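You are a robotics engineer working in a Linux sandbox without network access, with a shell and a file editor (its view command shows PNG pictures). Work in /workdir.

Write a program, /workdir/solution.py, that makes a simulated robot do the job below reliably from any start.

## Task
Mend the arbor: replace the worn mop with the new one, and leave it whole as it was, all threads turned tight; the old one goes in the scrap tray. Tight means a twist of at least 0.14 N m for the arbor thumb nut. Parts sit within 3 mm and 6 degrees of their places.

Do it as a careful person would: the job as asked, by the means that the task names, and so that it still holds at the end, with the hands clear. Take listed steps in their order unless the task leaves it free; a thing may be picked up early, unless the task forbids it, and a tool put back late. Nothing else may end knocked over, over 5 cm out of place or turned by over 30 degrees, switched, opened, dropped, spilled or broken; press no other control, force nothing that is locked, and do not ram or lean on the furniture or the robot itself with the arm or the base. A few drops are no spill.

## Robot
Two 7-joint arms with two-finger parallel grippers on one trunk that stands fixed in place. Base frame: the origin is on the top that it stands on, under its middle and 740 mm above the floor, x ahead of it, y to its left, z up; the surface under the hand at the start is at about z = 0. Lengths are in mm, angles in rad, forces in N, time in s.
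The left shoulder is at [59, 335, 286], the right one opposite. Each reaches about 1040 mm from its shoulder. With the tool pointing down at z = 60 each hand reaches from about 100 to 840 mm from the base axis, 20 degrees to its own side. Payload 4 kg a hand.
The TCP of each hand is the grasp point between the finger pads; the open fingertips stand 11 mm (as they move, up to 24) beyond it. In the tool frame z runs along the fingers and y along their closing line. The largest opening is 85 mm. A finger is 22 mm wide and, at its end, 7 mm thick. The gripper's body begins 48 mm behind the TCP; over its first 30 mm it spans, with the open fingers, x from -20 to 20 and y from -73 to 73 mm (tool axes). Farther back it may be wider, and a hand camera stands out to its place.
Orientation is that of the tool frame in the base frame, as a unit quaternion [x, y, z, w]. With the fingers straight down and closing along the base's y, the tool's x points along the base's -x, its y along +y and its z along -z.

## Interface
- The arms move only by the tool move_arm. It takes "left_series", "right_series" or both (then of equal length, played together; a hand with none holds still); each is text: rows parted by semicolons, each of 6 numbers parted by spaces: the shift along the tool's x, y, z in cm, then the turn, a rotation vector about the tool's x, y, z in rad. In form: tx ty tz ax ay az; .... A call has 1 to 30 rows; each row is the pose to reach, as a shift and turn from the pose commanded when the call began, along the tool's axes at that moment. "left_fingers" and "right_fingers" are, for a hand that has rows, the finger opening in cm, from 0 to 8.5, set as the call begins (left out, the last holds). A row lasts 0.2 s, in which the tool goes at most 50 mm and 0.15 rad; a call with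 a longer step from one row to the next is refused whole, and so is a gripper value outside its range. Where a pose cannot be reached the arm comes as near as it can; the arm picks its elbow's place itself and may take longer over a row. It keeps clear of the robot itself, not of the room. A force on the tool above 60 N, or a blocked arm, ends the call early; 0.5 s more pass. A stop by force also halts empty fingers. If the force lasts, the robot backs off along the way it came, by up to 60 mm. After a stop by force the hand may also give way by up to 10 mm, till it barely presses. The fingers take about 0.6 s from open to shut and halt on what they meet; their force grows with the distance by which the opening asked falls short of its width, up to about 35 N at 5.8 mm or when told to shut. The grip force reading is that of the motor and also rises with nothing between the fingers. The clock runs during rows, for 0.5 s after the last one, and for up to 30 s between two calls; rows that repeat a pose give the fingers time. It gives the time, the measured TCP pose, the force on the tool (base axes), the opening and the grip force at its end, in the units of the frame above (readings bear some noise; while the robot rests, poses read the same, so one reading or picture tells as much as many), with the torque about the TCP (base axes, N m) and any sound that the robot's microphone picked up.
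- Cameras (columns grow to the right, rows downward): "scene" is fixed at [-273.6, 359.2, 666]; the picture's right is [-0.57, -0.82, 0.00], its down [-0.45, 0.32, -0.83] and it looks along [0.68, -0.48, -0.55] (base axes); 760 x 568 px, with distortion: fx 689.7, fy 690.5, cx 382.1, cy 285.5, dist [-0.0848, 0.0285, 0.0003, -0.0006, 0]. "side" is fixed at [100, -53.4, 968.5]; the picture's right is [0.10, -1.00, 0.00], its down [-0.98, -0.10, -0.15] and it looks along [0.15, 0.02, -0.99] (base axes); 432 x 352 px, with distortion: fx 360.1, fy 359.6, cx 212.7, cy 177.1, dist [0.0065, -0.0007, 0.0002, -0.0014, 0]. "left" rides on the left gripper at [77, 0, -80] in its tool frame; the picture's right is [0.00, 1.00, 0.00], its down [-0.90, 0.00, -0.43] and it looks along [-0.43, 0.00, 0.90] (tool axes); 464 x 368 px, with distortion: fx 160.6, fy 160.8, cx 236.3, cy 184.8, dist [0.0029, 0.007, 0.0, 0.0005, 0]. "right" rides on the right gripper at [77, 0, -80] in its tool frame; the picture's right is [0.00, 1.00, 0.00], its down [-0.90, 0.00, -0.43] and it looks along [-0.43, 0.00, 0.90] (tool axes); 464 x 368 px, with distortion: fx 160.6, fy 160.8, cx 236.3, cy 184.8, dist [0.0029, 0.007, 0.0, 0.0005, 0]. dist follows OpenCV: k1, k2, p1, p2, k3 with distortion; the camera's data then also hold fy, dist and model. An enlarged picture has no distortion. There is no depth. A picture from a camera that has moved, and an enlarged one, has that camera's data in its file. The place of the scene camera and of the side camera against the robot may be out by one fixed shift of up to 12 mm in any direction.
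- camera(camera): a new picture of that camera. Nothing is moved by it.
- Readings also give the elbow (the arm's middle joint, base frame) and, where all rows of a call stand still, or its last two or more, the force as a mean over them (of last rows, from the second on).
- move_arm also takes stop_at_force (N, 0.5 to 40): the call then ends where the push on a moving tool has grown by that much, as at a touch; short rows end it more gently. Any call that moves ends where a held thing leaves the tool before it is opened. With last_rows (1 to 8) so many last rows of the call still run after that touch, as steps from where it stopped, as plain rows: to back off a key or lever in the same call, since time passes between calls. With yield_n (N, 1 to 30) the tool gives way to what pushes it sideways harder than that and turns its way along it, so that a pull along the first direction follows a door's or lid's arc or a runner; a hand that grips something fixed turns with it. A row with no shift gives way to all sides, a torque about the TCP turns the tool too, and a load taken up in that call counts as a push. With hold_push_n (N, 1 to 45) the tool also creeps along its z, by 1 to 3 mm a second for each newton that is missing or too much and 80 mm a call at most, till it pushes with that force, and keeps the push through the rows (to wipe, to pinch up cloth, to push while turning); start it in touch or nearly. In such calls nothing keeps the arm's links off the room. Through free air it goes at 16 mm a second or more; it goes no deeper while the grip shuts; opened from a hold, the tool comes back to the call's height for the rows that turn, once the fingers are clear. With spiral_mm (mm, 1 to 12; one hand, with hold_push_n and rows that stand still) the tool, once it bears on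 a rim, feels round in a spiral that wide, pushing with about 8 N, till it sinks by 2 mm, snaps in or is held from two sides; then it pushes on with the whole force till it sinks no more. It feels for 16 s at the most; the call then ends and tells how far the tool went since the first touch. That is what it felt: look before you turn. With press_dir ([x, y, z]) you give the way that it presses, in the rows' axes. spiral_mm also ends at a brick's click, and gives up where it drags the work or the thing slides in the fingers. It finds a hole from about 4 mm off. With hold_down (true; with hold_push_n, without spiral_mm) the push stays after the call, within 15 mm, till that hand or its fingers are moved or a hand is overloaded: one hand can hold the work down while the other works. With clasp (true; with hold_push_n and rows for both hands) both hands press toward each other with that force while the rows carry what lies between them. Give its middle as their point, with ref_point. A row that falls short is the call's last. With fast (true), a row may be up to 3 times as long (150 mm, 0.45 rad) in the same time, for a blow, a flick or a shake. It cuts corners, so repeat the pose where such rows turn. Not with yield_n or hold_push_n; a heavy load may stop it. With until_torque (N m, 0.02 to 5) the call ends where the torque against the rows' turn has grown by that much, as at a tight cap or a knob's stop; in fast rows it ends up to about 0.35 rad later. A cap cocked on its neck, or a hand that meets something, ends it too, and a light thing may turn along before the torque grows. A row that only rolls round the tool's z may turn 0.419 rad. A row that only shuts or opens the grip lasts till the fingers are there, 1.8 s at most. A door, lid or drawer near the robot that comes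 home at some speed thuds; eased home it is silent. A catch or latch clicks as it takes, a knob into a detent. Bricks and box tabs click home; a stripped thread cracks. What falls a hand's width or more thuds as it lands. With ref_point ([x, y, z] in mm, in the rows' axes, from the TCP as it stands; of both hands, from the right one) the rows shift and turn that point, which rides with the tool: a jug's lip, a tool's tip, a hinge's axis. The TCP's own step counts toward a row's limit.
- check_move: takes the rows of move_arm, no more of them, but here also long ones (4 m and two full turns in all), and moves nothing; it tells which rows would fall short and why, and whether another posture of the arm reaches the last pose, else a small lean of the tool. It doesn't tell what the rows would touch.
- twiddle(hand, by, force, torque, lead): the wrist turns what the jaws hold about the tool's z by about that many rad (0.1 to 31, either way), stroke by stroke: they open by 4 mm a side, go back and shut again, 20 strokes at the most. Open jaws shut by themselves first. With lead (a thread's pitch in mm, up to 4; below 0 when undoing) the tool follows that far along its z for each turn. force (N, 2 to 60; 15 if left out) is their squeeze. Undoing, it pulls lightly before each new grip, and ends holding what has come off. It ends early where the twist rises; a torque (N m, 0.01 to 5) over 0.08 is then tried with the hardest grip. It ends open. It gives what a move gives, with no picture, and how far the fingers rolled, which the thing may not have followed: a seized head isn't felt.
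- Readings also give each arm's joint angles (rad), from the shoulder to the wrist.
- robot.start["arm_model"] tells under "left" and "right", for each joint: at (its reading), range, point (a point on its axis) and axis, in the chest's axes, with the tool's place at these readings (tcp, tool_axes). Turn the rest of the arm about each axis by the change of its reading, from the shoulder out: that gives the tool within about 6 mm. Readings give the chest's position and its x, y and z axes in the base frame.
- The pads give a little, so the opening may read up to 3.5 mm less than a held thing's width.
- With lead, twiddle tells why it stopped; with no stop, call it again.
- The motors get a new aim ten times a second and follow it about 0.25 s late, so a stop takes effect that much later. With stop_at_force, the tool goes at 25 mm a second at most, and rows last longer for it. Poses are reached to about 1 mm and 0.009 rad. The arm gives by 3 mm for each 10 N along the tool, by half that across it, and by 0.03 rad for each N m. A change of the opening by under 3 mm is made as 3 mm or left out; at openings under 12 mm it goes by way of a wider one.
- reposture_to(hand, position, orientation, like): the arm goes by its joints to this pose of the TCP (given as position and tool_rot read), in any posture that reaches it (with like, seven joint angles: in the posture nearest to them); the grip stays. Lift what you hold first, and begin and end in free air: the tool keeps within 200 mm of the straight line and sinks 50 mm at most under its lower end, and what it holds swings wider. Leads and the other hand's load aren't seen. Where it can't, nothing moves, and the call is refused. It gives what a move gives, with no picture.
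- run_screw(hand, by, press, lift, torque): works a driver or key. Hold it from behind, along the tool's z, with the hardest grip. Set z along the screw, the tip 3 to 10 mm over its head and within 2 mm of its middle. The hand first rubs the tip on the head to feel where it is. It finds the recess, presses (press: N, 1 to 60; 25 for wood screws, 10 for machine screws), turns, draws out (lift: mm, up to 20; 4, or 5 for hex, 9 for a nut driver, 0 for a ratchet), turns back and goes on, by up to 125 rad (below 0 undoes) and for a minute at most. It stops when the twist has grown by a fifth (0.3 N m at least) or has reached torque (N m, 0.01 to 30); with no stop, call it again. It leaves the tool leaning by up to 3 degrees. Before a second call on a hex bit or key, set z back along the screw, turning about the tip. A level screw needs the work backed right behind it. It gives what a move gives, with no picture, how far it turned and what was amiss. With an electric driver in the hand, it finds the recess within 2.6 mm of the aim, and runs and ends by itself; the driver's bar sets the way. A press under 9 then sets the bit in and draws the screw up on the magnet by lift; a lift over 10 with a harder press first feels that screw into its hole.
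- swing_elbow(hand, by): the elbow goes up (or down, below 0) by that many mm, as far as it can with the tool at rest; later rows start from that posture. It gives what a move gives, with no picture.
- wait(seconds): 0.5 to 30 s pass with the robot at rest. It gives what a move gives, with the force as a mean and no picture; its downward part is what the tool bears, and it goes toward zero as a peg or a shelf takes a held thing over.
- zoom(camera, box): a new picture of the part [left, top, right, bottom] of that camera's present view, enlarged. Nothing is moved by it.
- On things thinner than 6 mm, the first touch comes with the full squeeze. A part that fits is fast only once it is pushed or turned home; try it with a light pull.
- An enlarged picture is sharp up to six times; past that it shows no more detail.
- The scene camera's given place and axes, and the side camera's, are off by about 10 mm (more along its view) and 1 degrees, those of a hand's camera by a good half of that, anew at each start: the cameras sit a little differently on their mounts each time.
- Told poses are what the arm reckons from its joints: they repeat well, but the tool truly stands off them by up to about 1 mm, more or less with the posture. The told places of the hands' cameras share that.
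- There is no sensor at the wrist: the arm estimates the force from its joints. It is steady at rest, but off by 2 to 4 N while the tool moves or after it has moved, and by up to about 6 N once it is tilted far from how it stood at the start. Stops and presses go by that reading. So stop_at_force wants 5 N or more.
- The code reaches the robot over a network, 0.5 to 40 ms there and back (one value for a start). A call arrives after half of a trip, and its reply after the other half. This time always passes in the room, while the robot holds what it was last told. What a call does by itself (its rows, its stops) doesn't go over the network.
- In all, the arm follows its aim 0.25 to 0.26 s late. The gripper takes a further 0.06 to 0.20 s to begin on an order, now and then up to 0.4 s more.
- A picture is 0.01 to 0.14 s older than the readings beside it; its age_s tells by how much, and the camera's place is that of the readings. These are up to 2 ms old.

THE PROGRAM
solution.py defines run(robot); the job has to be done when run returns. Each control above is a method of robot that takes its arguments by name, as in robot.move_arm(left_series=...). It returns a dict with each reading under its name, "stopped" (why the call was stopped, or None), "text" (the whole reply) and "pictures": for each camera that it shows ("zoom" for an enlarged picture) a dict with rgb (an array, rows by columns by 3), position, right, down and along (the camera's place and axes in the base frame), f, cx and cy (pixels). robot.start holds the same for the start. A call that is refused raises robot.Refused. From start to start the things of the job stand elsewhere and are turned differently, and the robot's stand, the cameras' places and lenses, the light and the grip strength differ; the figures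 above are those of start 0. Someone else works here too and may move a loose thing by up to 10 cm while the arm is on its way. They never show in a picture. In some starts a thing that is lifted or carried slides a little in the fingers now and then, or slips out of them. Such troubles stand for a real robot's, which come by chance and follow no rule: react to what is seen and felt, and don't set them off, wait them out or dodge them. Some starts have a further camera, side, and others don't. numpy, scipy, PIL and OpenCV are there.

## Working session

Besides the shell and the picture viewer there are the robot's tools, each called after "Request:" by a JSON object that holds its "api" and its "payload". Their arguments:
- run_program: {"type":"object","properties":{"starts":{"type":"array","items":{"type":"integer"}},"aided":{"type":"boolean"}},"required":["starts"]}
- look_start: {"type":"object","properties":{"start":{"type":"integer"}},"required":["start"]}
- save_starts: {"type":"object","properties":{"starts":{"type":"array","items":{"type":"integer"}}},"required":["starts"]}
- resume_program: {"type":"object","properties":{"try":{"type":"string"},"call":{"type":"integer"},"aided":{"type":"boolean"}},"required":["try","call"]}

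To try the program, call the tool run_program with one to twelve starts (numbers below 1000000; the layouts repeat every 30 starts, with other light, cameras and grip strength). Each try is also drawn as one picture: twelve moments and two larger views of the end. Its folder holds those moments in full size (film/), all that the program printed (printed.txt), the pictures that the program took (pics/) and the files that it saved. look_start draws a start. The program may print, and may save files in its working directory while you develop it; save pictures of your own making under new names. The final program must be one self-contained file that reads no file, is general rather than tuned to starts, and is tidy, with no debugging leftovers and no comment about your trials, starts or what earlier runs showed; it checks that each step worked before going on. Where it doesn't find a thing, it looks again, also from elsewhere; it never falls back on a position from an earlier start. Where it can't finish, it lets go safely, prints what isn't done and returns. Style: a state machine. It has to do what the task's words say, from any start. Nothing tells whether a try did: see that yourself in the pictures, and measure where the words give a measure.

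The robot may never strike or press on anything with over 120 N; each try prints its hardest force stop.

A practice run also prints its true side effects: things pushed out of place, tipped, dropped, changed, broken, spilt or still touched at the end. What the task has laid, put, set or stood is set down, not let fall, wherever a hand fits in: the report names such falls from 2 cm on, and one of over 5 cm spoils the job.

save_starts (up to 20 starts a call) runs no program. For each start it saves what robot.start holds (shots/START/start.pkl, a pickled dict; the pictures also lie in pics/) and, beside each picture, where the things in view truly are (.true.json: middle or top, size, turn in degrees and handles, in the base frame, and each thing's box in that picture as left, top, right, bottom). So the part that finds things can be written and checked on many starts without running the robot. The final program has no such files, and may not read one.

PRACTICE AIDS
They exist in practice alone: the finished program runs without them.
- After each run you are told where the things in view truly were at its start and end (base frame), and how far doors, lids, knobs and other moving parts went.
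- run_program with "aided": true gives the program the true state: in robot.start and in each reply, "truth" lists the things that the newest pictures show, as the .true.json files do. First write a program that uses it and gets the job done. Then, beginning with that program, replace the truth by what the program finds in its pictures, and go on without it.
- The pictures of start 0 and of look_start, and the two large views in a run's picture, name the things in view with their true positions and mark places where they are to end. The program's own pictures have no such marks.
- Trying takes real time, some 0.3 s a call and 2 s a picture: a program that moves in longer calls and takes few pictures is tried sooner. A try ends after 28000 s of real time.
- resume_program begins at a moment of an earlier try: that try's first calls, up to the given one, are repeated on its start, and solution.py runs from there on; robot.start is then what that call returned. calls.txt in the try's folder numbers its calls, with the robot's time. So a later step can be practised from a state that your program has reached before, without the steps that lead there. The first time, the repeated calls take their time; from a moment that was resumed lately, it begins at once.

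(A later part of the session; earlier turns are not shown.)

Request:
{"api": "run_program", "payload": {"starts": [0,2,4,5,8,9,11,12,17,20,21,24], "aided": true}}

```text
start 0: the program ran to its end; ended at 39 s after 30 calls; force stops 0; side effects: none; picture: runs/012_start0/film.png
truly, at the start (base frame, mm): polishing arbor middle [203.0, 10.0, 70.0], turned -67.0 degrees; felt wheel middle [203.0, 10.0, 72.0], turned -67.0 degrees; new mop middle [380.0, 181.0, 13.0], turned 161.0 degrees; arbor flange middle [203.0, 10.0, 108.0], turned -67.0 degrees; arbor collar middle [203.0, 10.0, 120.0], turned -67.0 degrees; arbor thumb nut middle [203.0, 10.0, 136.0], turned -67.0 degrees; worn mop middle [203.0, 10.0, 97.0], turned -67.0 degrees; scrap top [319.0, -165.0, 4.0], turned -95.0 degrees; arbor leaflet middle [589.0, 73.0, 133.0], turned -82.0 degrees; mop peg board middle [283.0, 264.0, 10.0], turned -88.0 degrees; scrap tray middle [319.0, -165.0, 14.0], turned -95.0 degrees
truly, at the end (base frame, mm): polishing arbor middle [203.0, 10.0, 70.0], turned -67.0 degrees; felt wheel middle [203.0, 10.0, 72.0], turned -67.0 degrees; new mop middle [380.0, 181.0, 13.0], turned 161.0 degrees; arbor flange middle [203.0, 10.0, 108.0], turned -67.0 degrees; arbor collar middle [203.0, 10.0, 120.0], turned -67.0 degrees; arbor thumb nut middle [203.0, 10.0, 136.0], turned -67.0 degrees; worn mop middle [203.0, 10.0, 97.0], turned -67.0 degrees; scrap top [319.0, -165.0, 4.0], turned -95.0 degrees; mop peg board middle [283.0, 264.0, 10.0], turned -88.0 degrees; arbor leaflet middle [589.0, 73.0, 133.0], turned -82.0 degrees; duster middle [318.0, 550.0, 23.0], its own corners [[354.0, 573.0, 1.0], [297.0, 632.0, 1.0], [340.0, 638.0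, 28.0], [269.0, 469.0, 1.0]], 18% lying open; scrap tray middle [319.0, -165.0, 14.0], turned -95.0 degrees; brass wire spool middle [660.0, 710.0, 24.0], turned 90.0 degrees; copper wire spool middle [675.0, 625.0, 24.0], turned 90.0 degrees
an 0.2 F [-0.3, 0.0, 0.4] Mz 0.13 gap 70.4 0.1 j7 -2.334   
  #23 picture 9 [197, 171, 275, 233] (374, 464)
   JOINTS [1.888, 0.382, 0.949, 1.963, -0.37, 0.979, -2.334] [17.0, -174.0, 673.9] [319.6, 639.9, 289.4] [108.0, 426.2, 693.0]
  #24 t29.8   [293.9, 98.1, 194.4] yaw -131.0 lean 0.1 F [-2.4, -1.1, 0.6] Mz -0.07 gap 70.4 0.1 j7 -0.086   
  #25 t33.7   [379.6, 181.4, 199.9] yaw 0.2 lean 0.4 F [-0.6, -0.2, 1.0] Mz 0.1 gap 70.4 0.0 j7 2.018   
  #26 t35.0   [379.1, 181.3, 100.1] yaw 0.1 lean 0.0 F [-0.5, -1.1, 0.7] Mz -0.16 gap 70.4 0.0 j7 1.998   
  #27 picture 10 [165, 127, 307, 240] (374, 464)
  #28 t38.2   [379.8, 181.6, 75.0] yaw -85.5 lean 0.4 F [-1.0, 0.5, 0.2] Mz -0.08 gap 70.4 0.1 j7 0.707   
  #29 picture 11 [174, 144, 300, 243] (374, 464)
   JOINTS [1.063, 0.913, 0.113, 1.189, -0.106, 1.051, 0.707] [227.1, -41.2, 543.0] [319.6, 639.9, 289.4] [108.0, 426.2, 693.0]
  #30 t39.3   [379.7, 181.0, 200.4] yaw -86.1 lean 0.3 F [-1.1, -0.4, -0.6] Mz -0.14 gap 70.4 0.1 j7 0.679

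start 2: the program ran to its end; ended at 42 s after 30 calls; force stops 0; side effects: none; picture: runs/012_start2/film.png
truly, at the start (base frame, mm): polishing arbor middle [199.0, -67.0, 70.0], turned -73.0 degrees; felt wheel middle [199.0, -67.0, 72.0], turned -73.0 degrees; new mop middle [349.0, 147.0, 16.0], turned 134.0 degrees; arbor flange middle [199.0, -67.0, 108.0], turned -73.0 degrees; arbor collar middle [199.0, -67.0, 120.0], turned -73.0 degrees; arbor thumb nut middle [199.0, -67.0, 136.0], turned -73.0 degrees; worn mop middle [199.0, -67.0, 97.0], turned -73.0 degrees; scrap top [316.0, -221.0, 4.0], turned -89.0 degrees; scrap tray middle [316.0, -221.0, 14.0], turned -89.0 degrees; arbor leaflet middle [598.0, -41.0, 133.0], turned -86.0 degrees; mop peg board middle [266.0, 163.0, 10.0], turned -89.0 degrees; stamping block middle [650.0, -570.0, 15.0], turned -82.0 degrees
truly, at the end (base frame, mm): polishing arbor middle [199.0, -67.0, 70.0], turned -73.0 degrees; felt wheel middle [199.0, -67.0, 72.0], turned -73.0 degrees; new mop middle [349.0, 147.0, 16.0], turned 134.0 degrees; arbor flange middle [199.0, -67.0, 108.0], turned -73.0 degrees; arbor collar middle [199.0, -67.0, 120.0], turned -73.0 degrees; arbor thumb nut middle [199.0, -67.0, 136.0], turned -73.0 degrees; worn mop middle [199.0, -67.0, 97.0], turned -73.0 degrees; scrap top [316.0, -221.0, 4.0], turned -89.0 degrees; mop peg board middle [266.0, 163.0, 10.0], turned -89.0 degrees; arbor leaflet middle [598.0, -41.0, 133.0], turned -86.0 degrees; duster middle [318.0, 449.0, 23.0], its own corners [[354.0, 473.0, 1.0], [297.0, 532.0, 1.0], [340.0, 538.0, 28.0], [269.0, 369.0, 1.0]], 18% lying open; scrap tray middle [316.0, -221.0, 14.0], turned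 -89.0 degrees; brass wire spool middle [660.0, 610.0, 24.0], turned 90.0 degrees
 0.3 F [-0.1, -1.0, -0.1] Mz -0.07 gap 70.5 0.1 j7 -2.552   
  #23 picture 9 [197, 172, 275, 234] (374, 464)
   JOINTS [1.524, 0.143, 0.497, 2.152, -0.086, 0.867, -2.552] [69.2, -267.0, 702.0] [320.7, 639.5, 289.5] [161.0, 386.9, 689.9]
  #24 t31.7   [277.1, 43.0, 193.7] yaw -131.0 lean 0.4 F [0.2, -1.7, -0.2] Mz -0.06 gap 70.5 0.1 j7 -0.176   
  #25 t35.6   [349.5, 146.8, 199.4] yaw 0.1 lean 0.2 F [0.3, -1.1, -0.1] Mz -0.02 gap 70.5 0.0 j7 1.878   
  #26 t36.9   [349.2, 147.2, 99.6] yaw 0.0 lean 0.3 F [-0.8, -1.9, 0.4] Mz -0.03 gap 70.5 0.1 j7 1.822   
  #27 picture 10 [164, 126, 309, 242] (374, 464)
  #28 t40.0   [348.6, 146.6, 74.5] yaw -85.8 lean 0.3 F [0.8, -0.3, -0.4] Mz -0.05 gap 70.5 0.0 j7 0.569   
  #29 picture 11 [173, 144, 301, 245] (374, 464)
   JOINTS [0.979, 0.822, -0.08, 1.396, 0.072, 0.93, 0.569] [236.0, -77.9, 573.0] [320.8, 639.5, 289.6] [161.0, 386.9, 689.9]
  #30 t41.9   [349.4, 147.3, 199.3] yaw -86.2 lean 0.1 F [0.6, -1.6, -0.9] Mz 0.02 gap 70.5 0.1 j7 0.581

start 4: the program ran to its end; ended at 36 s after 30 calls; force stops 0; side effects: none; picture: runs/012_start4/film.png
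truly, at the start (base frame, mm): polishing arbor middle [220.0, 61.0, 70.0], turned -91.0 degrees; felt wheel middle [220.0, 61.0, 72.0], turned -91.0 degrees; new mop middle [298.0, 247.0, 17.0], turned 78.0 degrees; arbor flange middle [220.0, 61.0, 108.0], turned -91.0 degrees; arbor collar middle [220.0, 61.0, 120.0], turned -91.0 degrees; arbor thumb nut middle [220.0, 61.0, 136.0], turned -91.0 degrees; worn mop middle [220.0, 61.0, 97.0], turned -91.0 degrees; scrap top [267.0, -143.0, 4.0], turned -99.0 degrees; arbor leaflet middle [533.0, 63.0, 133.0], turned -101.0 degrees; scrap tray middle [267.0, -143.0, 14.0], turned -99.0 degrees; copper wire spool middle [625.0, 675.0, 24.0], turned 90.0 degrees; duster middle [268.0, 600.0, 23.0], its own corners [[304.0, 623.0, 1.0], [247.0, 682.0, 1.0], [290.0, 688.0, 28.0], [219.0, 519.0, 1.0]], 18% lying open; mop peg board middle [240.0, 310.0, 10.0], turned -90.0 degrees; brass wire spool middle [610.0, 760.0, 24.0], turned 90.0 degrees
truly, at the end (base frame, mm): polishing arbor middle [220.0, 61.0, 70.0], turned -91.0 degrees; felt wheel middle [220.0, 61.0, 72.0], turned -91.0 degrees; new mop middle [298.0, 247.0, 17.0], turned 78.0 degrees; arbor flange middle [220.0, 61.0, 108.0], turned -91.0 degrees; arbor collar middle [220.0, 61.0, 120.0], turned -91.0 degrees; arbor thumb nut middle [220.0, 61.0, 136.0], turned -91.0 degrees; worn mop middle [220.0, 61.0, 97.0], turned -91.0 degrees; scrap top [267.0, -143.0, 4.0], turned -99.0 degrees; mop peg board middle [240.0, 310.0, 10.0], turned -90.0 degrees; duster middle [268.0, 600.0, 23.0], its own corners [[304.0, 623.0, 1.0], [247.0, 682.0, 1.0], [290.0, 688.0, 28.0], [219.0, 519.0, 1.0]], 18% lying open; arbor leaflet middle [533.0, 63.0, 133.0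], turned -101.0 degrees; copper wire spool middle [625.0, 675.0, 24.0], turned 90.0 degrees; brass wire spool middle [610.0, 760.0, 24.0], turned 90.0 degrees; scrap tray middle [267.0, -143.0, 14.0], turned -99.0 degrees
 0.2 F [1.1, -1.0, 0.4] Mz 0.04 gap 70.6 0.0 j7 -2.192   
  #23 picture 9 [197, 171, 275, 232] (374, 464)
   JOINTS [1.901, 0.571, 1.093, 1.798, -0.562, 1.124, -2.192] [-7.0, -108.0, 637.0] [319.7, 639.9, 289.9] [222.0, 351.0, 674.0]
  #24 t26.6   [260.2, 156.9, 194.6] yaw -131.5 lean 0.3 F [0.5, -1.7, -1.2] Mz -0.09 gap 70.6 0.1 j7 -0.145   
  #25 t30.5   [298.7, 247.0, 199.8] yaw -0.1 lean 0.1 F [0.2, -0.9, -0.3] Mz -0.08 gap 70.6 0.0 j7 1.901   
  #26 t31.8   [298.4, 246.9, 100.4] yaw -0.3 lean 0.1 F [0.6, -0.8, 0.5] Mz -0.11 gap 70.6 0.0 j7 1.894   
  #27 picture 10 [163, 126, 309, 242] (374, 464)
  #28 t34.9   [298.2, 247.2, 74.8] yaw -86.0 lean 0.1 F [-0.2, -0.5, 0.0] Mz 0.05 gap 70.6 0.0 j7 0.579   
  #29 picture 11 [172, 144, 301, 247] (374, 464)
   JOINTS [1.269, 0.96, 0.209, 1.091, -0.194, 1.108, 0.579] [168.0, -1.9, 525.9] [319.7, 639.9, 289.9] [221.0, 350.9, 673.9]
  #30 t36.0   [298.3, 247.3, 200.4] yaw -85.9 lean 0.1 F [0.1, -1.3, -2.3] Mz -0.14 gap 70.6 0.1 j7 0.564

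start 5: the program ran to its end; ended at 38 s after 30 calls; force stops 0; side effects: none; picture: runs/012_start5/film.png
truly, at the start (base frame, mm): polishing arbor middle [264.0, 17.0, 70.0], turned -78.0 degrees; felt wheel middle [264.0, 17.0, 72.0], turned -78.0 degrees; new mop middle [423.0, 179.0, 7.0], turned 38.0 degrees; arbor flange middle [264.0, 17.0, 108.0], turned -78.0 degrees; arbor collar middle [264.0, 17.0, 120.0], turned -78.0 degrees; arbor thumb nut middle [264.0, 17.0, 136.0], turned -78.0 degrees; worn mop middle [264.0, 17.0, 97.0], turned -78.0 degrees; scrap top [310.0, -150.0, 4.0], turned -90.0 degrees; arbor leaflet middle [612.0, 56.0, 133.0], turned -91.0 degrees; scrap tray middle [310.0, -150.0, 14.0], turned -90.0 degrees; mop peg board middle [241.0, 297.0, 10.0], turned -100.0 degrees
truly, at the end (base frame, mm): polishing arbor middle [264.0, 17.0, 70.0], turned -78.0 degrees; felt wheel middle [264.0, 17.0, 72.0], turned -78.0 degrees; new mop middle [423.0, 179.0, 7.0], turned 38.0 degrees; arbor flange middle [264.0, 17.0, 108.0], turned -78.0 degrees; arbor collar middle [264.0, 17.0, 120.0], turned -78.0 degrees; arbor thumb nut middle [264.0, 17.0, 136.0], turned -78.0 degrees; worn mop middle [264.0, 17.0, 97.0], turned -78.0 degrees; scrap top [310.0, -150.0, 4.0], turned -90.0 degrees; arbor leaflet middle [612.0, 56.0, 133.0], turned -91.0 degrees; duster middle [318.0, 550.0, 23.0], its own corners [[354.0, 573.0, 1.0], [297.0, 632.0, 1.0], [340.0, 638.0, 28.0], [269.0, 469.0, 1.0]], 18% lying open; mop peg board middle [241.0, 297.0, 10.0], turned -100.0 degrees; scrap tray middle [310.0, -150.0, 14.0], turned -90.0 degrees; brass wire spool middle [660.0, 710.0, 24.0], turned 90.0 degrees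; copper wire spool middle [675.0, 625.0, 24.0], turned 90.0 degrees
90.2 lean 0.3 F [1.2, -1.1, 0.2] Mz -0.11 gap 70.3 0.1 j7 -2.059   
  #23 picture 9 [197, 171, 276, 233] (374, 464)
   JOINTS [1.791, 0.52, 1.094, 1.864, -0.524, 1.077, -2.059] [22.1, -119.2, 647.9] [320.6, 640.4, 290.2] [12.9, 578.9, 622.0]
  #24 t28.4   [345.8, 100.4, 193.9] yaw -131.0 lean 0.2 F [1.3, -1.7, -1.1] Mz 0.01 gap 70.3 0.1 j7 0.061   
  #25 t32.3   [422.6, 179.3, 200.0] yaw -0.0 lean 0.1 F [1.9, -0.3, -1.5] Mz 0.03 gap 70.3 0.1 j7 2.131   
  #26 t33.6   [423.1, 179.4, 99.3] yaw 0.1 lean 0.1 F [1.2, -0.8, -0.5] Mz 0.11 gap 70.3 0.1 j7 2.112   
  #27 picture 10 [166, 125, 306, 236] (374, 464)
  #28 t36.8   [422.6, 179.3, 74.2] yaw -85.9 lean 0.1 F [0.9, -0.2, 0.8] Mz 0.03 gap 70.3 0.1 j7 0.808   
  #29 picture 11 [176, 143, 298, 239] (374, 464)
   JOINTS [1.04, 0.965, 0.206, 1.082, -0.19, 1.114, 0.808] [240.2, -34.1, 524.1] [320.6, 640.4, 290.1] [12.9, 578.9, 622.0]
  #30 t38.1   [422.7, 178.8, 200.8] yaw -86.1 lean 0.3 F [0.5, -1.1, -1.0] Mz -0.03 gap 70.3 0.1 j7 0.77

start 8: the program ran to its end; ended at 41 s after 30 calls; force stops 0; side effects: none; picture: runs/012_start8/film.png
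truly, at the start (base frame, mm): polishing arbor middle [367.0, -90.0, 70.0], turned -58.0 degrees; felt wheel middle [367.0, -90.0, 72.0], turned -58.0 degrees; new mop middle [347.0, 138.0, 17.0], turned 13.0 degrees; arbor flange middle [367.0, -90.0, 108.0], turned -58.0 degrees; arbor collar middle [367.0, -90.0, 120.0], turned -58.0 degrees; arbor thumb nut middle [367.0, -90.0, 136.0], turned -58.0 degrees; worn mop middle [367.0, -90.0, 97.0], turned -58.0 degrees; scrap top [317.0, -270.0, 4.0], turned -87.0 degrees; scrap tray middle [317.0, -270.0, 14.0], turned -87.0 degrees; arbor leaflet middle [605.0, -19.0, 133.0], turned -94.0 degrees; mop peg board middle [278.0, 176.0, 10.0], turned -89.0 degrees
truly, at the end (base frame, mm): polishing arbor middle [367.0, -90.0, 70.0], turned -58.0 degrees; felt wheel middle [367.0, -90.0, 72.0], turned -58.0 degrees; new mop middle [347.0, 138.0, 17.0], turned 13.0 degrees; arbor flange middle [367.0, -90.0, 108.0], turned -58.0 degrees; arbor collar middle [367.0, -90.0, 120.0], turned -58.0 degrees; arbor thumb nut middle [367.0, -90.0, 136.0], turned -58.0 degrees; worn mop middle [367.0, -90.0, 97.0], turned -58.0 degrees; scrap top [317.0, -270.0, 4.0], turned -87.0 degrees; mop peg board middle [278.0, 176.0, 10.0], turned -89.0 degrees; arbor leaflet middle [605.0, -19.0, 133.0], turned -94.0 degrees; duster middle [318.0, 449.0, 23.0], its own corners [[354.0, 473.0, 1.0], [297.0, 532.0, 1.0], [340.0, 538.0, 28.0], [269.0, 369.0, 1.0]], 18% lying open; brass wire spool middle [660.0, 610.0, 24.0], turned 90.0 degrees
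89.8 lean 0.1 F [0.9, -0.8, 1.5] Mz 0.07 gap 70.4 0.0 j7 -1.639   
  #23 picture 9 [197, 171, 275, 233] (374, 464)
   JOINTS [1.466, 0.527, 1.175, 1.901, -0.553, 1.091, -1.639] [91.9, -116.1, 647.0] [319.0, 640.0, 289.8] [177.2, 374.1, 688.1]
  #24 t31.4   [356.8, 27.0, 193.8] yaw -131.1 lean 0.4 F [1.9, -2.5, 0.4] Mz -0.02 gap 70.4 0.1 j7 0.215   
  #25 t35.3   [347.1, 137.7, 200.4] yaw 0.3 lean 0.3 F [-0.5, -1.8, -1.1] Mz 0.06 gap 70.4 0.0 j7 2.084   
  #26 t36.6   [346.6, 137.8, 99.7] yaw 0.1 lean 0.3 F [1.9, -0.8, 1.8] Mz 0.09 gap 70.4 0.1 j7 2.079   
  #27 picture 10 [163, 127, 309, 243] (374, 464)
  #28 t39.8   [347.6, 137.9, 75.0] yaw -85.8 lean 0.3 F [1.8, 0.1, 1.3] Mz 0.04 gap 70.4 0.1 j7 0.827   
  #29 picture 11 [172, 144, 300, 246] (374, 464)
   JOINTS [1.176, 0.812, 0.286, 1.44, -0.264, 0.932, 0.827] [182.9, -48.8, 573.9] [319.0, 640.0, 289.8] [177.2, 374.1, 688.1]
  #30 t41.1   [346.6, 137.5, 200.6] yaw -86.2 lean 0.2 F [0.6, -0.3, -0.1] Mz 0.16 gap 70.4 0.0 j7 0.775

start 9: the program ran to its end; ended at 43 s after 30 calls; force stops 0; side effects: none; picture: runs/012_start9/film.png
truly, at the start (base frame, mm): polishing arbor middle [228.0, -32.0, 70.0], turned -105.0 degrees; felt wheel middle [228.0, -32.0, 72.0], turned -105.0 degrees; new mop middle [340.0, 169.0, 13.0], turned -73.0 degrees; arbor flange middle [228.0, -32.0, 108.0], turned -105.0 degrees; arbor collar middle [228.0, -32.0, 120.0], turned -105.0 degrees; arbor thumb nut middle [228.0, -32.0, 136.0], turned -105.0 degrees; worn mop middle [228.0, -32.0, 97.0], turned -105.0 degrees; scrap top [264.0, -214.0, 4.0], turned -96.0 degrees; arbor leaflet middle [538.0, -28.0, 133.0], turned -80.0 degrees; scrap tray middle [264.0, -214.0, 14.0], turned -96.0 degrees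; mop peg board middle [240.0, 210.0, 10.0], turned -90.0 degrees
truly, at the end (base frame, mm): polishing arbor middle [228.0, -32.0, 70.0], turned -105.0 degrees; felt wheel middle [228.0, -32.0, 72.0], turned -105.0 degrees; new mop middle [340.0, 169.0, 13.0], turned -73.0 degrees; arbor flange middle [228.0, -32.0, 108.0], turned -105.0 degrees; arbor collar middle [228.0, -32.0, 120.0], turned -105.0 degrees; arbor thumb nut middle [228.0, -32.0, 136.0], turned -105.0 degrees; worn mop middle [228.0, -32.0, 97.0], turned -105.0 degrees; scrap top [264.0, -214.0, 4.0], turned -96.0 degrees; mop peg board middle [240.0, 210.0, 10.0], turned -90.0 degrees; arbor leaflet middle [538.0, -28.0, 133.0], turned -80.0 degrees; duster middle [268.0, 500.0, 23.0], its own corners [[304.0, 523.0, 1.0], [247.0, 582.0, 1.0], [290.0, 588.0, 28.0], [219.0, 419.0, 1.0]], 18% lying open; brass wire spool middle [610.0, 660.0, 24.0], turned 90.0 degrees; copper wire spool middle [625.0, 575.0, 24.0], turned 90.0 degrees; scrap tray middle [264.0, -214.0, 14.0], turned -96.0 degrees
n 0.3 F [-0.4, -1.3, 2.5] Mz -0.07 gap 70.4 0.1 j7 -2.323   
  #23 picture 9 [197, 171, 276, 233] (374, 464)
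   JOINTS [1.714, 0.283, 0.824, 2.042, -0.262, 0.918, -2.323] [50.0, -207.9, 689.0] [320.2, 639.9, 289.8] [171.0, 380.1, 689.1]
  #24 t32.4   [285.4, 71.1, 194.1] yaw -130.9 lean 0.1 F [-1.0, -2.6, 1.1] Mz 0.11 gap 70.4 0.0 j7 -0.098   
  #25 t36.3   [340.6, 169.2, 199.7] yaw 0.0 lean 0.3 F [-1.2, -1.7, 0.9] Mz 0.04 gap 70.4 0.2 j7 1.922   
  #26 t37.6   [339.6, 168.9, 99.9] yaw -0.2 lean 0.4 F [-0.6, -1.5, 2.3] Mz -0.01 gap 70.4 0.0 j7 1.892   
  #27 picture 10 [165, 126, 308, 240] (374, 464)
  #28 t40.7   [340.1, 169.2, 75.0] yaw -85.7 lean 0.4 F [-1.1, -1.6, 2.1] Mz 0.12 gap 70.4 0.0 j7 0.642   
  #29 picture 11 [174, 144, 299, 243] (374, 464)
   JOINTS [1.093, 0.845, 0.072, 1.339, -0.072, 0.962, 0.642] [210.1, -52.9, 565.0] [320.3, 639.9, 289.9] [171.0, 380.1, 689.1]
  #30 t42.5   [340.3, 168.7, 199.1] yaw -86.2 lean 0.1 F [-0.5, -1.5, 1.8] Mz 0.12 gap 70.4 0.1 j7 0.621

start 11: the program ran to its end; ended at 39 s after 30 calls; force stops 0; side effects: none; picture: runs/012_start11/film.png
truly, at the start (base frame, mm): polishing arbor middle [316.0, -27.0, 70.0], turned -79.0 degrees; arbor flange middle [316.0, -27.0, 62.0], turned -79.0 degrees; felt wheel middle [316.0, -27.0, 72.0], turned -79.0 degrees; brass spacer middle [316.0, -27.0, 84.0], turned -79.0 degrees; new mop middle [301.0, 250.0, 17.0], turned -124.0 degrees; arbor flange middle [316.0, -27.0, 108.0], turned -79.0 degrees; arbor collar middle [316.0, -27.0, 120.0], turned -79.0 degrees; arbor thumb nut middle [316.0, -27.0, 136.0], turned -79.0 degrees; worn mop middle [316.0, -27.0, 97.0], turned -79.0 degrees; scrap top [262.0, -248.0, 4.0], turned -95.0 degrees; arbor leaflet middle [517.0, -126.0, 133.0], turned -96.0 degrees; scrap tray middle [262.0, -248.0, 14.0],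 turned -95.0 degrees; mop peg board middle [229.0, 238.0, 10.0], turned -81.0 degrees
truly, at the end (base frame, mm): polishing arbor middle [316.0, -27.0, 70.0], turned -79.0 degrees; arbor flange middle [316.0, -27.0, 62.0], turned -79.0 degrees; felt wheel middle [316.0, -27.0, 72.0], turned -79.0 degrees; brass spacer middle [316.0, -27.0, 84.0], turned -79.0 degrees; new mop middle [301.0, 250.0, 17.0], turned -124.0 degrees; arbor flange middle [316.0, -27.0, 108.0], turned -79.0 degrees; arbor collar middle [316.0, -27.0, 120.0], turned -79.0 degrees; arbor thumb nut middle [316.0, -27.0, 136.0], turned -79.0 degrees; worn mop middle [316.0, -27.0, 97.0], turned -79.0 degrees; scrap top [262.0, -248.0, 4.0], turned -95.0 degrees; mop peg board middle [229.0, 238.0, 10.0], turned -81.0 degrees; duster middle [268.0, 500.0, 23.0], its own corners [[304.0, 523.0, 1.0], [247.0, 582.0, 1.0], [290.0, 588.0, 28.0], [219.0, 419.0, 1.0]], 18% lying open; brass wire spool middle [610.0, 660.0, 24.0], turned 90.0 degrees; copper wire spool middle [625.0, 575.0, 24.0], turned 90.0 degrees; arbor leaflet middle [517.0, -126.0, 133.0], turned -96.0 degrees
w 90.0 lean 0.3 F [0.6, 1.5, 0.1] Mz 0.13 gap 70.3 0.1 j7 -1.868   
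  #23 picture 9 [198, 171, 276, 233] (374, 464)
   JOINTS [1.646, 0.522, 1.133, 1.883, -0.539, 1.079, -1.868] [53.1, -115.2, 648.0] [319.4, 639.6, 289.8] [121.0, 413.9, 693.9]
  #24 t29.3   [308.3, 115.1, 194.6] yaw -131.1 lean 0.1 F [-1.0, 0.6, -1.5] Mz 0.18 gap 70.3 0.1 j7 0.0   
  #25 t33.2   [301.1, 249.6, 200.1] yaw -0.0 lean 0.0 F [1.0, 1.6, -1.7] Mz 0.21 gap 70.3 0.1 j7 1.922   
  #26 t34.6   [301.0, 250.5, 100.4] yaw -0.0 lean 0.1 F [0.2, 1.5, -0.6] Mz 0.31 gap 70.3 0.1 j7 1.902   
  #27 picture 10 [163, 126, 309, 242] (374, 464)
  #28 t37.7   [300.9, 250.3, 75.4] yaw -85.9 lean 0.2 F [1.3, 0.9, -2.6] Mz 0.11 gap 70.3 0.0 j7 0.579   
  #29 picture 11 [172, 144, 300, 246] (374, 464)
   JOINTS [1.269, 0.969, 0.211, 1.07, -0.192, 1.119, 0.579] [169.0, -0.1, 523.1] [319.4, 639.6, 289.8] [121.0, 413.9, 693.9]
  #30 t38.9   [301.0, 249.0, 200.5] yaw -85.8 lean 0.2 F [1.6, 0.7, -1.1] Mz 0.09 gap 70.3 0.0 j7 0.567

start 12: the program ran to its end; ended at 41 s after 30 calls; force stops 0; side effects: none; picture: runs/012_start12/film.png
truly, at the start (base frame, mm): polishing arbor middle [196.0, -45.0, 70.0], turned -102.0 degrees; felt wheel middle [196.0, -45.0, 72.0], turned -102.0 degrees; new mop middle [253.0, 209.0, 17.0], turned -80.0 degrees; arbor flange middle [196.0, -45.0, 108.0], turned -102.0 degrees; arbor collar middle [196.0, -45.0, 120.0], turned -102.0 degrees; arbor thumb nut middle [196.0, -45.0, 136.0], turned -102.0 degrees; worn mop middle [196.0, -45.0, 97.0], turned -102.0 degrees; scrap top [263.0, -210.0, 4.0], turned -73.0 degrees; arbor leaflet middle [524.0, -152.0, 133.0], turned -104.0 degrees; mop peg board middle [241.0, 225.0, 10.0], turned -81.0 degrees; scrap tray middle [263.0, -210.0, 14.0], turned -73.0 degrees
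truly, at the end (base frame, mm): polishing arbor middle [196.0, -45.0, 70.0], turned -102.0 degrees; felt wheel middle [196.0, -45.0, 72.0], turned -102.0 degrees; new mop middle [253.0, 209.0, 17.0], turned -80.0 degrees; arbor flange middle [196.0, -45.0, 108.0], turned -102.0 degrees; arbor collar middle [196.0, -45.0, 120.0], turned -102.0 degrees; arbor thumb nut middle [196.0, -45.0, 136.0], turned -102.0 degrees; worn mop middle [196.0, -45.0, 97.0], turned -102.0 degrees; scrap top [263.0, -210.0, 4.0], turned -73.0 degrees; mop peg board middle [241.0, 225.0, 10.0], turned -81.0 degrees; duster middle [268.0, 500.0, 23.0], its own corners [[304.0, 523.0, 1.0], [247.0, 582.0, 1.0], [290.0, 588.0, 28.0], [219.0, 419.0, 1.0]], 18% lying open; brass wire spool middle [610.0, 660.0, 24.0], turned 90.0 degrees; copper wire spool middle [625.0, 575.0, 24.0], turned 90.0 degrees
n 0.2 F [-2.1, -1.2, -1.7] Mz 0.08 gap 70.5 0.0 j7 -2.51   
  #23 picture 9 [197, 170, 275, 232] (374, 464)
   JOINTS [1.663, 0.194, 0.635, 2.107, -0.15, 0.881, -2.51] [59.1, -245.1, 698.0] [319.7, 640.0, 290.4] [144.8, 395.1, 693.1]
  #24 t30.7   [226.2, 86.1, 194.3] yaw -131.0 lean 0.2 F [-0.2, -0.7, -2.3] Mz 0.14 gap 70.5 0.0 j7 -0.298   
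  #25 t34.6   [253.2, 209.5, 199.2] yaw 0.1 lean 0.1 F [-0.6, -1.6, -1.2] Mz 0.05 gap 70.5 0.1 j7 1.703   
  #26 t35.9   [253.6, 209.5, 99.2] yaw -0.1 lean 0.1 F [-1.2, -0.2, -1.3] Mz 0.09 gap 70.5 0.0 j7 1.655   
  #27 picture 10 [162, 126, 309, 242] (374, 464)
  #28 t39.1   [252.5, 209.3, 74.6] yaw -85.8 lean 0.2 F [-1.4, -2.7, -3.0] Mz 0.16 gap 70.5 0.0 j7 0.384   
  #29 picture 11 [172, 144, 301, 247] (374, 464)
   JOINTS [1.199, 0.85, -0.051, 1.332, 0.047, 0.963, 0.384] [179.9, -38.0, 564.0] [319.7, 639.9, 290.4] [145.0, 394.9, 693.0]
  #30 t41.0   [253.2, 209.2, 199.1] yaw -85.8 lean 0.2 F [-0.2, -1.6, -1.5] Mz 0.04 gap 70.5 0.0 j7 0.401

start 17: the program ran to its end; ended at 38 s after 30 calls; force stops 0; side effects: none; picture: runs/012_start17/film.png
truly, at the start (base frame, mm): polishing arbor middle [192.0, 78.0, 70.0], turned -123.0 degrees; arbor flange middle [192.0, 78.0, 62.0], turned -123.0 degrees; felt wheel middle [192.0, 78.0, 72.0], turned -123.0 degrees; brass spacer middle [192.0, 78.0, 84.0], turned -123.0 degrees; new mop middle [299.0, 331.0, 17.0], turned -114.0 degrees; arbor flange middle [192.0, 78.0, 108.0], turned -123.0 degrees; arbor collar middle [192.0, 78.0, 120.0], turned -123.0 degrees; arbor thumb nut middle [192.0, 78.0, 136.0], turned -123.0 degrees; worn mop middle [192.0, 78.0, 97.0], turned -123.0 degrees; scrap top [315.0, -89.0, 4.0], turned -96.0 degrees; duster middle [318.0, 599.0, 23.0], its own corners [[354.0, 623.0, 1.0], [297.0, 682.0, 1.0], [340.0, 688.0, 28.0], [269.0, 519.0, 1.0]], 18% lying open; mop peg board middle [290.0, 328.0, 10.0], turned -111.0 degrees; arbor leaflet middle [591.0, 77.0, 133.0], turned -84.0 degrees; scrap tray middle [315.0, -89.0, 14.0], turned -96.0 degrees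; copper wire spool middle [675.0, 675.0, 24.0], turned 90.0 degrees; brass wire spool middle [660.0, 760.0, 24.0], turned 90.0 degrees
truly, at the end (base frame, mm): polishing arbor middle [192.0, 78.0, 70.0], turned -123.0 degrees; arbor flange middle [192.0, 78.0, 62.0], turned -123.0 degrees; felt wheel middle [192.0, 78.0, 72.0], turned -123.0 degrees; brass spacer middle [192.0, 78.0, 84.0], turned -123.0 degrees; new mop middle [299.0, 331.0, 17.0], turned -114.0 degrees; arbor flange middle [192.0, 78.0, 108.0], turned -123.0 degrees; arbor collar middle [192.0, 78.0, 120.0], turned -123.0 degrees; arbor thumb nut middle [192.0, 78.0, 136.0], turned -123.0 degrees; worn mop middle [192.0, 78.0, 97.0], turned -123.0 degrees; scrap top [315.0, -89.0, 4.0], turned -96.0 degrees; mop peg board middle [290.0, 328.0, 10.0], turned -111.0 degrees; duster middle [318.0, 599.0, 23.0], its own corners [[354.0, 623.0, 1.0], [297.0, 682.0, 1.0], [340.0, 688.0, 28.0], [269.0, 519.0, 1.0]], 18% lying open; arbor leaflet middle [591.0, 77.0, 133.0], turned -84.0 degrees; copper wire spool middle [675.0, 675.0, 24.0], turned 90.0 degrees; brass wire spool middle [660.0, 760.0, 24.0], turned 90.0 degrees
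.2 lean 0.1 F [-0.2, 1.2, 1.5] Mz -0.07 gap 70.4 0.0 j7 -2.267   
  #23 picture 9 [197, 172, 275, 234] (374, 464)
   JOINTS [1.963, 0.579, 1.079, 1.78, -0.564, 1.126, -2.267] [-21.8, -108.9, 635.0] [320.1, 640.4, 289.8] [225.9, 349.9, 672.0]
  #24 t27.6   [247.4, 208.0, 194.0] yaw -131.0 lean 0.3 F [-0.9, -0.1, 0.5] Mz 0.12 gap 70.4 0.2 j7 -0.199   
  #25 t31.9   [297.9, 329.5, 198.4] yaw -0.0 lean 0.1 F [0.2, -0.1, 2.0] Mz -0.04 gap 70.4 0.1 j7 1.918   
  #26 t33.3   [299.1, 331.0, 100.5] yaw -0.1 lean 0.1 F [0.1, 0.9, 0.3] Mz -0.09 gap 70.4 0.0 j7 1.904   
  #27 picture 10 [163, 126, 309, 242] (374, 464)
  #28 t36.5   [298.5, 330.7, 74.7] yaw -85.8 lean 0.3 F [-0.1, 0.5, 0.7] Mz 0.0 gap 70.4 0.0 j7 0.461   
  #29 picture 11 [173, 144, 302, 246] (374, 464)
   JOINTS [1.25, 1.21, 0.131, 0.524, -0.127, 1.419, 0.461] [189.0, 41.9, 434.1] [320.1, 640.4, 289.8] [225.9, 349.9, 672.0]
  #30 t38.4   [298.7, 330.1, 198.5] yaw -86.3 lean 0.4 F [0.4, 0.5, 0.4] Mz -0.02 gap 70.4 0.1 j7 0.417

start 20: the program ran to its end; ended at 40 s after 30 calls; force stops 0; side effects: none; picture: runs/012_start20/film.png
truly, at the start (base frame, mm): polishing arbor middle [242.0, 0.0, 70.0], turned -104.0 degrees; felt wheel middle [242.0, 0.0, 72.0], turned -104.0 degrees; new mop middle [367.0, 204.0, 15.0], turned -116.0 degrees; arbor flange middle [242.0, 0.0, 108.0], turned -104.0 degrees; arbor collar middle [242.0, 0.0, 120.0], turned -104.0 degrees; arbor thumb nut middle [242.0, 0.0, 136.0], turned -104.0 degrees; worn mop middle [242.0, 0.0, 97.0], turned -104.0 degrees; scrap top [315.0, -184.0, 4.0], turned -95.0 degrees; arbor leaflet middle [568.0, 21.0, 133.0], turned -76.0 degrees; scrap tray middle [315.0, -184.0, 14.0], turned -95.0 degrees; mop peg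 board middle [287.0, 306.0, 10.0], turned -92.0 degrees
truly, at the end (base frame, mm): polishing arbor middle [242.0, 0.0, 70.0], turned -104.0 degrees; felt wheel middle [242.0, 0.0, 72.0], turned -104.0 degrees; new mop middle [367.0, 204.0, 15.0], turned -116.0 degrees; arbor flange middle [242.0, 0.0, 108.0], turned -104.0 degrees; arbor collar middle [242.0, 0.0, 120.0], turned -104.0 degrees; arbor thumb nut middle [242.0, 0.0, 136.0], turned -104.0 degrees; worn mop middle [242.0, 0.0, 97.0], turned -104.0 degrees; scrap top [315.0, -184.0, 4.0], turned -95.0 degrees; mop peg board middle [287.0, 306.0, 10.0], turned -92.0 degrees; duster middle [318.0, 550.0, 23.0], its own corners [[354.0, 573.0, 1.0], [297.0, 632.0, 1.0], [340.0, 638.0, 28.0], [269.0, 469.0, 1.0]], 18% lying open; arbor leaflet middle [568.0, 21.0, 133.0], turned -76.0 degrees; scrap tray middle [315.0, -184.0, 14.0], turned -95.0 degrees; brass wire spool middle [660.0, 710.0, 24.0], turned 90.0 degrees; copper wire spool middle [675.0, 625.0, 24.0], turned 90.0 degrees
.1 lean 0.3 F [0.5, 0.0, -0.8] Mz 0.09 gap 70.4 0.0 j7 -2.171   
  #23 picture 9 [197, 171, 275, 233] (374, 464)
   JOINTS [1.808, 0.422, 1.012, 1.941, -0.424, 1.007, -2.171] [25.9, -154.9, 667.0] [320.7, 640.0, 289.9] [133.2, 404.1, 694.2]
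  #24 t30.4   [306.7, 105.0, 193.8] yaw -130.7 lean 0.1 F [0.3, 0.1, 0.7] Mz 0.0 gap 70.4 0.0 j7 -0.035   
  #25 t34.3   [366.0, 204.6, 199.2] yaw 0.1 lean 0.1 F [-0.4, -0.9, 0.0] Mz -0.02 gap 70.4 0.0 j7 1.995   
  #26 t35.6   [366.4, 205.1, 100.0] yaw 0.1 lean 0.1 F [-0.2, 0.2, 0.6] Mz 0.26 gap 70.4 0.1 j7 1.983   
  #27 picture 10 [163, 127, 307, 241] (374, 464)
  #28 t38.8   [366.4, 204.6, 74.8] yaw -85.9 lean 0.4 F [-0.4, -1.3, 2.5] Mz 0.08 gap 70.4 0.0 j7 0.675   
  #29 picture 11 [174, 144, 301, 245] (374, 464)
   JOINTS [1.107, 0.941, 0.133, 1.127, -0.127, 1.084, 0.675] [217.1, -27.9, 533.1] [320.7, 639.9, 289.9] [133.2, 404.1, 694.2]
  #30 t40.1   [366.8, 203.7, 200.7] yaw -85.8 lean 0.1 F [1.2, -0.4, 0.4] Mz 0.06 gap 70.4 0.2 j7 0.665

start 21: the program ran to its end; ended at 37 s after 30 calls; force stops 0; side effects: none; picture: runs/012_start21/film.png
truly, at the start (base frame, mm): polishing arbor middle [347.0, 73.0, 70.0], turned -143.0 degrees; felt wheel middle [347.0, 73.0, 72.0], turned -143.0 degrees; new mop middle [416.0, 265.0, 7.0], turned -173.0 degrees; arbor flange middle [347.0, 73.0, 108.0], turned -143.0 degrees; arbor collar middle [347.0, 73.0, 120.0], turned -143.0 degrees; arbor thumb nut middle [347.0, 73.0, 136.0], turned -143.0 degrees; worn mop middle [347.0, 73.0, 97.0], turned -143.0 degrees; scrap top [312.0, -137.0, 4.0], turned -101.0 degrees; mop peg board middle [279.0, 339.0, 10.0], turned -93.0 degrees; scrap tray middle [312.0, -137.0, 14.0], turned -101.0 degrees; duster middle [318.0, 599.0, 23.0], its own corners [[354.0, 623.0, 1.0], [297.0, 682.0, 1.0], [340.0, 688.0, 28.0], [269.0, 519.0, 1.0]], 18% lying open; arbor leaflet middle [623.0, 75.0, 133.0], turned -90.0 degrees
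truly, at the end (base frame, mm): polishing arbor middle [347.0, 73.0, 70.0], turned -143.0 degrees; felt wheel middle [347.0, 73.0, 72.0], turned -143.0 degrees; new mop middle [416.0, 265.0, 7.0], turned -173.0 degrees; arbor flange middle [347.0, 73.0, 108.0], turned -143.0 degrees; arbor collar middle [347.0, 73.0, 120.0], turned -143.0 degrees; arbor thumb nut middle [347.0, 73.0, 136.0], turned -143.0 degrees; worn mop middle [347.0, 73.0, 97.0], turned -143.0 degrees; scrap top [312.0, -137.0, 4.0], turned -101.0 degrees; mop peg board middle [279.0, 339.0, 10.0], turned -93.0 degrees; duster middle [318.0, 599.0, 23.0], its own corners [[354.0, 623.0, 1.0], [297.0, 682.0, 1.0], [340.0, 688.0, 28.0], [269.0, 519.0, 1.0]], 18% lying open; arbor leaflet middle [623.0, 75.0, 133.0], turned -90.0 degrees; copper wire spool middle [675.0, 675.0, 24.0], turned 90.0 degrees; brass wire spool middle [660.0, 760.0, 24.0], turned 90.0 degrees
7.8] yaw 90.0 lean 0.2 F [1.0, 0.2, -1.1] Mz 0.18 gap 70.4 0.0 j7 -1.915   
  #23 picture 9 [198, 172, 276, 234] (374, 464)
   JOINTS [1.587, 0.768, 1.152, 1.545, -0.717, 1.304, -1.915] [64.1, -32.9, 584.0] [320.5, 640.1, 290.3] [6.9, 634.9, 571.0]
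  #24 t27.3   [382.9, 171.6, 194.0] yaw -131.0 lean 0.1 F [0.1, 0.3, 0.5] Mz 0.17 gap 70.4 0.1 j7 0.098   
  #25 t31.2   [416.5, 265.0, 199.5] yaw 0.1 lean 0.2 F [-0.1, 0.0, 0.0] Mz 0.21 gap 70.4 0.0 j7 2.128   
  #26 t32.5   [416.3, 265.3, 99.9] yaw 0.0 lean 0.2 F [-0.1, 1.1, 0.0] Mz -0.08 gap 70.4 0.1 j7 2.133   
  #27 picture 10 [167, 125, 306, 236] (374, 464)
  #28 t35.7   [416.1, 264.8, 74.8] yaw -86.1 lean 0.3 F [-1.0, 0.2, 0.3] Mz 0.34 gap 70.4 0.0 j7 0.707   
  #29 picture 11 [175, 142, 297, 238] (374, 464)
   JOINTS [1.11, 1.171, 0.304, 0.623, -0.283, 1.375, 0.707] [238.1, 15.1, 447.9] [320.5, 640.2, 290.3] [6.9, 634.9, 571.0]
  #30 t37.0   [416.3, 264.2, 200.7] yaw -86.0 lean 0.2 F [0.2, 0.8, 0.2] Mz 0.03 gap 70.4 0.1 j7 0.661

start 24: the program ran to its end; ended at 37 s after 30 calls; force stops 0; side effects: none; picture: runs/012_start24/film.png
truly, at the start (base frame, mm): polishing arbor middle [171.0, 115.0, 70.0], turned -63.0 degrees; felt wheel middle [171.0, 115.0, 72.0], turned -63.0 degrees; new mop middle [247.0, 331.0, 17.0], turned 117.0 degrees; arbor flange middle [171.0, 115.0, 108.0], turned -63.0 degrees; arbor collar middle [171.0, 115.0, 120.0], turned -63.0 degrees; arbor thumb nut middle [171.0, 115.0, 136.0], turned -63.0 degrees; worn mop middle [171.0, 115.0, 97.0], turned -63.0 degrees; scrap top [262.0, -76.0, 4.0], turned -89.0 degrees; arbor leaflet middle [571.0, 69.0, 133.0], turned -89.0 degrees; scrap tray middle [262.0, -76.0, 14.0], turned -89.0 degrees; duster middle [268.0, 649.0, 23.0], its own corners [[304.0, 673.0, 1.0], [247.0, 732.0, 1.0], [290.0, 738.0, 28.0], [219.0, 569.0, 1.0]], 18% lying open; mop peg board middle [240.0, 360.0, 10.0], turned -90.0 degrees
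truly, at the end (base frame, mm): polishing arbor middle [171.0, 115.0, 70.0], turned -63.0 degrees; arbor flange middle [171.0, 115.0, 62.0], turned -63.0 degrees; felt wheel middle [171.0, 115.0, 72.0], turned -63.0 degrees; brass spacer middle [171.0, 115.0, 84.0], turned -63.0 degrees; new mop middle [247.0, 331.0, 17.0], turned 117.0 degrees; arbor flange middle [171.0, 115.0, 108.0], turned -63.0 degrees; arbor collar middle [171.0, 115.0, 120.0], turned -63.0 degrees; arbor thumb nut middle [171.0, 115.0, 136.0], turned -63.0 degrees; worn mop middle [171.0, 115.0, 97.0], turned -63.0 degrees; scrap top [262.0, -76.0, 4.0], turned -89.0 degrees; mop peg board middle [240.0, 360.0, 10.0], turned -90.0 degrees; duster middle [268.0, 649.0, 23.0], its own corners [[304.0, 673.0, 1.0], [247.0, 732.0, 1.0], [290.0, 738.0, 28.0], [219.0, 569.0, 1.0]], 18% lying open; copper wire spool middle [625.0, 725.0, 24.0], turned 90.0 degrees; arbor leaflet middle [571.0, 69.0, 133.0], turned -89.0 degrees; brass wire spool middle [610.0, 810.0, 24.0], turned 90.0 degrees; scrap tray middle [262.0, -76.0, 14.0], turned -89.0 degrees
131.2 lean 0.1 F [2.7, 0.7, -2.7] Mz 0.13 gap 70.4 0.1 j7 -0.264   
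  #25 t33.0   [229.4, 281.9, 196.9] yaw -61.7 lean 0.2 F [0.6, -0.8, -2.3] Mz 0.09 gap 70.4 0.0 j7 0.337  ['right hand out of reach, approached as far as the arm can: row 10 (row 10: the arm would meet the other arm; short by 7.0 mm and 0.14 rad)'] 
  #26 t34.3   [229.9, 281.4, 97.3] yaw -61.8 lean 0.1 F [0.0, -1.4, 0.3] Mz 0.02 gap 70.4 0.0 j7 0.257   
  #27 picture 10 [190, 86, 359, 221] (374, 464)
  #28 t36.0   [246.4, 331.6, 75.7] yaw -85.9 lean 0.4 F [1.2, -1.8, -2.1] Mz 0.05 gap 70.4 0.2 j7 0.016   
  #29 picture 11 [173, 145, 301, 246] (374, 464)
   JOINTS [1.051, 1.311, -1.101, 0.656, 1.038, 1.504, 0.016] [269.1, 17.1, 399.1] [319.8, 639.7, 290.1] [233.0, 343.8, 669.0]
  #30 t37.1   [246.0, 331.8, 144.4] yaw -85.8 lean 0.3 F [2.4, 0.4, -1.0] Mz 0.1 gap 70.4 0.0 j7 0.07  ['right hand out of reach, approached as far as the arm can: row 2 (row 2: the arm would meet the other arm; short by 14.0 mm and 0.0 rad)']
```

```bash
cd /workdir; grep -l . runs/012*/printed.txt | while read f; do echo $f; grep -E "STOP|reach|leant" $f | cut -c1-300; grep JOINTS $f | head -1; done
```

```text
runs/012_start0/printed.txt
   JOINTS [0.946, 0.312, -0.044, 1.504, 0.01, 1.326, 2.152] [139.8, -227.9, 686.1] [319.6, 639.9, 289.4] [108.0, 426.2, 693.0]
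runs/012_start11/printed.txt
   JOINTS [0.937, 0.311, -0.058, 1.508, 0.019, 1.325, 2.142] [140.1, -229.9, 686.9] [319.4, 639.6, 289.8] [121.0, 413.9, 693.9]
runs/012_start12/printed.txt
   JOINTS [0.942, 0.316, -0.052, 1.501, 0.017, 1.332, 2.147] [141.1, -227.9, 686.1] [319.7, 639.9, 290.4] [145.0, 393.9, 693.1]
runs/012_start17/printed.txt
   JOINTS [0.942, 0.311, -0.051, 1.51, 0.016, 1.321, 2.147] [140.1, -228.9, 687.0] [320.1, 640.3, 289.8] [225.9, 349.9, 672.0]
runs/012_start2/printed.txt
   JOINTS [0.946, 0.311, -0.045, 1.508, 0.012, 1.325, 2.154] [140.0, -228.9, 686.0] [320.7, 639.5, 289.6] [161.0, 386.9, 689.9]
runs/012_start20/printed.txt
   JOINTS [0.939, 0.312, -0.061, 1.506, 0.023, 1.325, 2.138] [140.0, -229.0, 686.2] [320.7, 639.9, 289.9] [133.2, 404.1, 694.2]
runs/012_start21/printed.txt
   JOINTS [0.941, 0.311, -0.052, 1.508, 0.016, 1.323, 2.147] [140.1, -229.1, 687.1] [320.5, 640.1, 290.3] [6.9, 634.9, 571.0]
runs/012_start24/printed.txt
  #25 t33.0   [229.4, 281.9, 196.9] yaw -61.7 lean 0.2 F [0.6, -0.8, -2.3] Mz 0.09 gap 70.4 0.0 j7 0.337  ['right hand out of reach, approached as far as the arm can: row 10 (row 10: the arm would meet the other arm; short by 7.0 mm and 0.14 rad)'] 
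  #30 t37.1   [246.0, 331.8, 144.4] yaw -85.8 lean 0.3 F [2.4, 0.4, -1.0] Mz 0.1 gap 70.4 0.0 j7 0.07  ['right hand out of reach, approached as far as the arm can: row 2 (row 2: the arm would meet the other arm; short by 14.0 mm and 0.0 rad)'] 
   JOINTS [0.946, 0.311, -0.047, 1.508, 0.016, 1.323, 2.147] [138.9, -229.1, 686.1] [319.9, 639.6, 290.1] [234.3, 343.8, 668.9]
runs/012_start4/printed.txt
   JOINTS [0.941, 0.311, -0.054, 1.508, 0.016, 1.323, 2.147] [140.0, -230.1, 687.1] [319.7, 639.9, 289.9] [222.0, 350.8, 674.1]
runs/012_start5/printed.txt
   JOINTS [0.942, 0.312, -0.051, 1.508, 0.016, 1.325, 2.147] [139.9, -228.9, 685.9] [320.8, 640.4, 290.1] [12.9, 578.9, 622.0]
runs/012_start8/printed.txt
   JOINTS [0.937, 0.311, -0.054, 1.508, 0.012, 1.323, 2.15] [139.9, -229.9, 687.1] [319.0, 639.9, 289.8] [177.2, 374.1, 688.1]
runs/012_start9/printed.txt
   JOINTS [0.955, 0.312, -0.037, 1.506, 0.012, 1.326, 2.15] [139.1, -228.2, 686.0] [320.3, 639.9, 289.9] [171.0, 380.1, 689.1]
```

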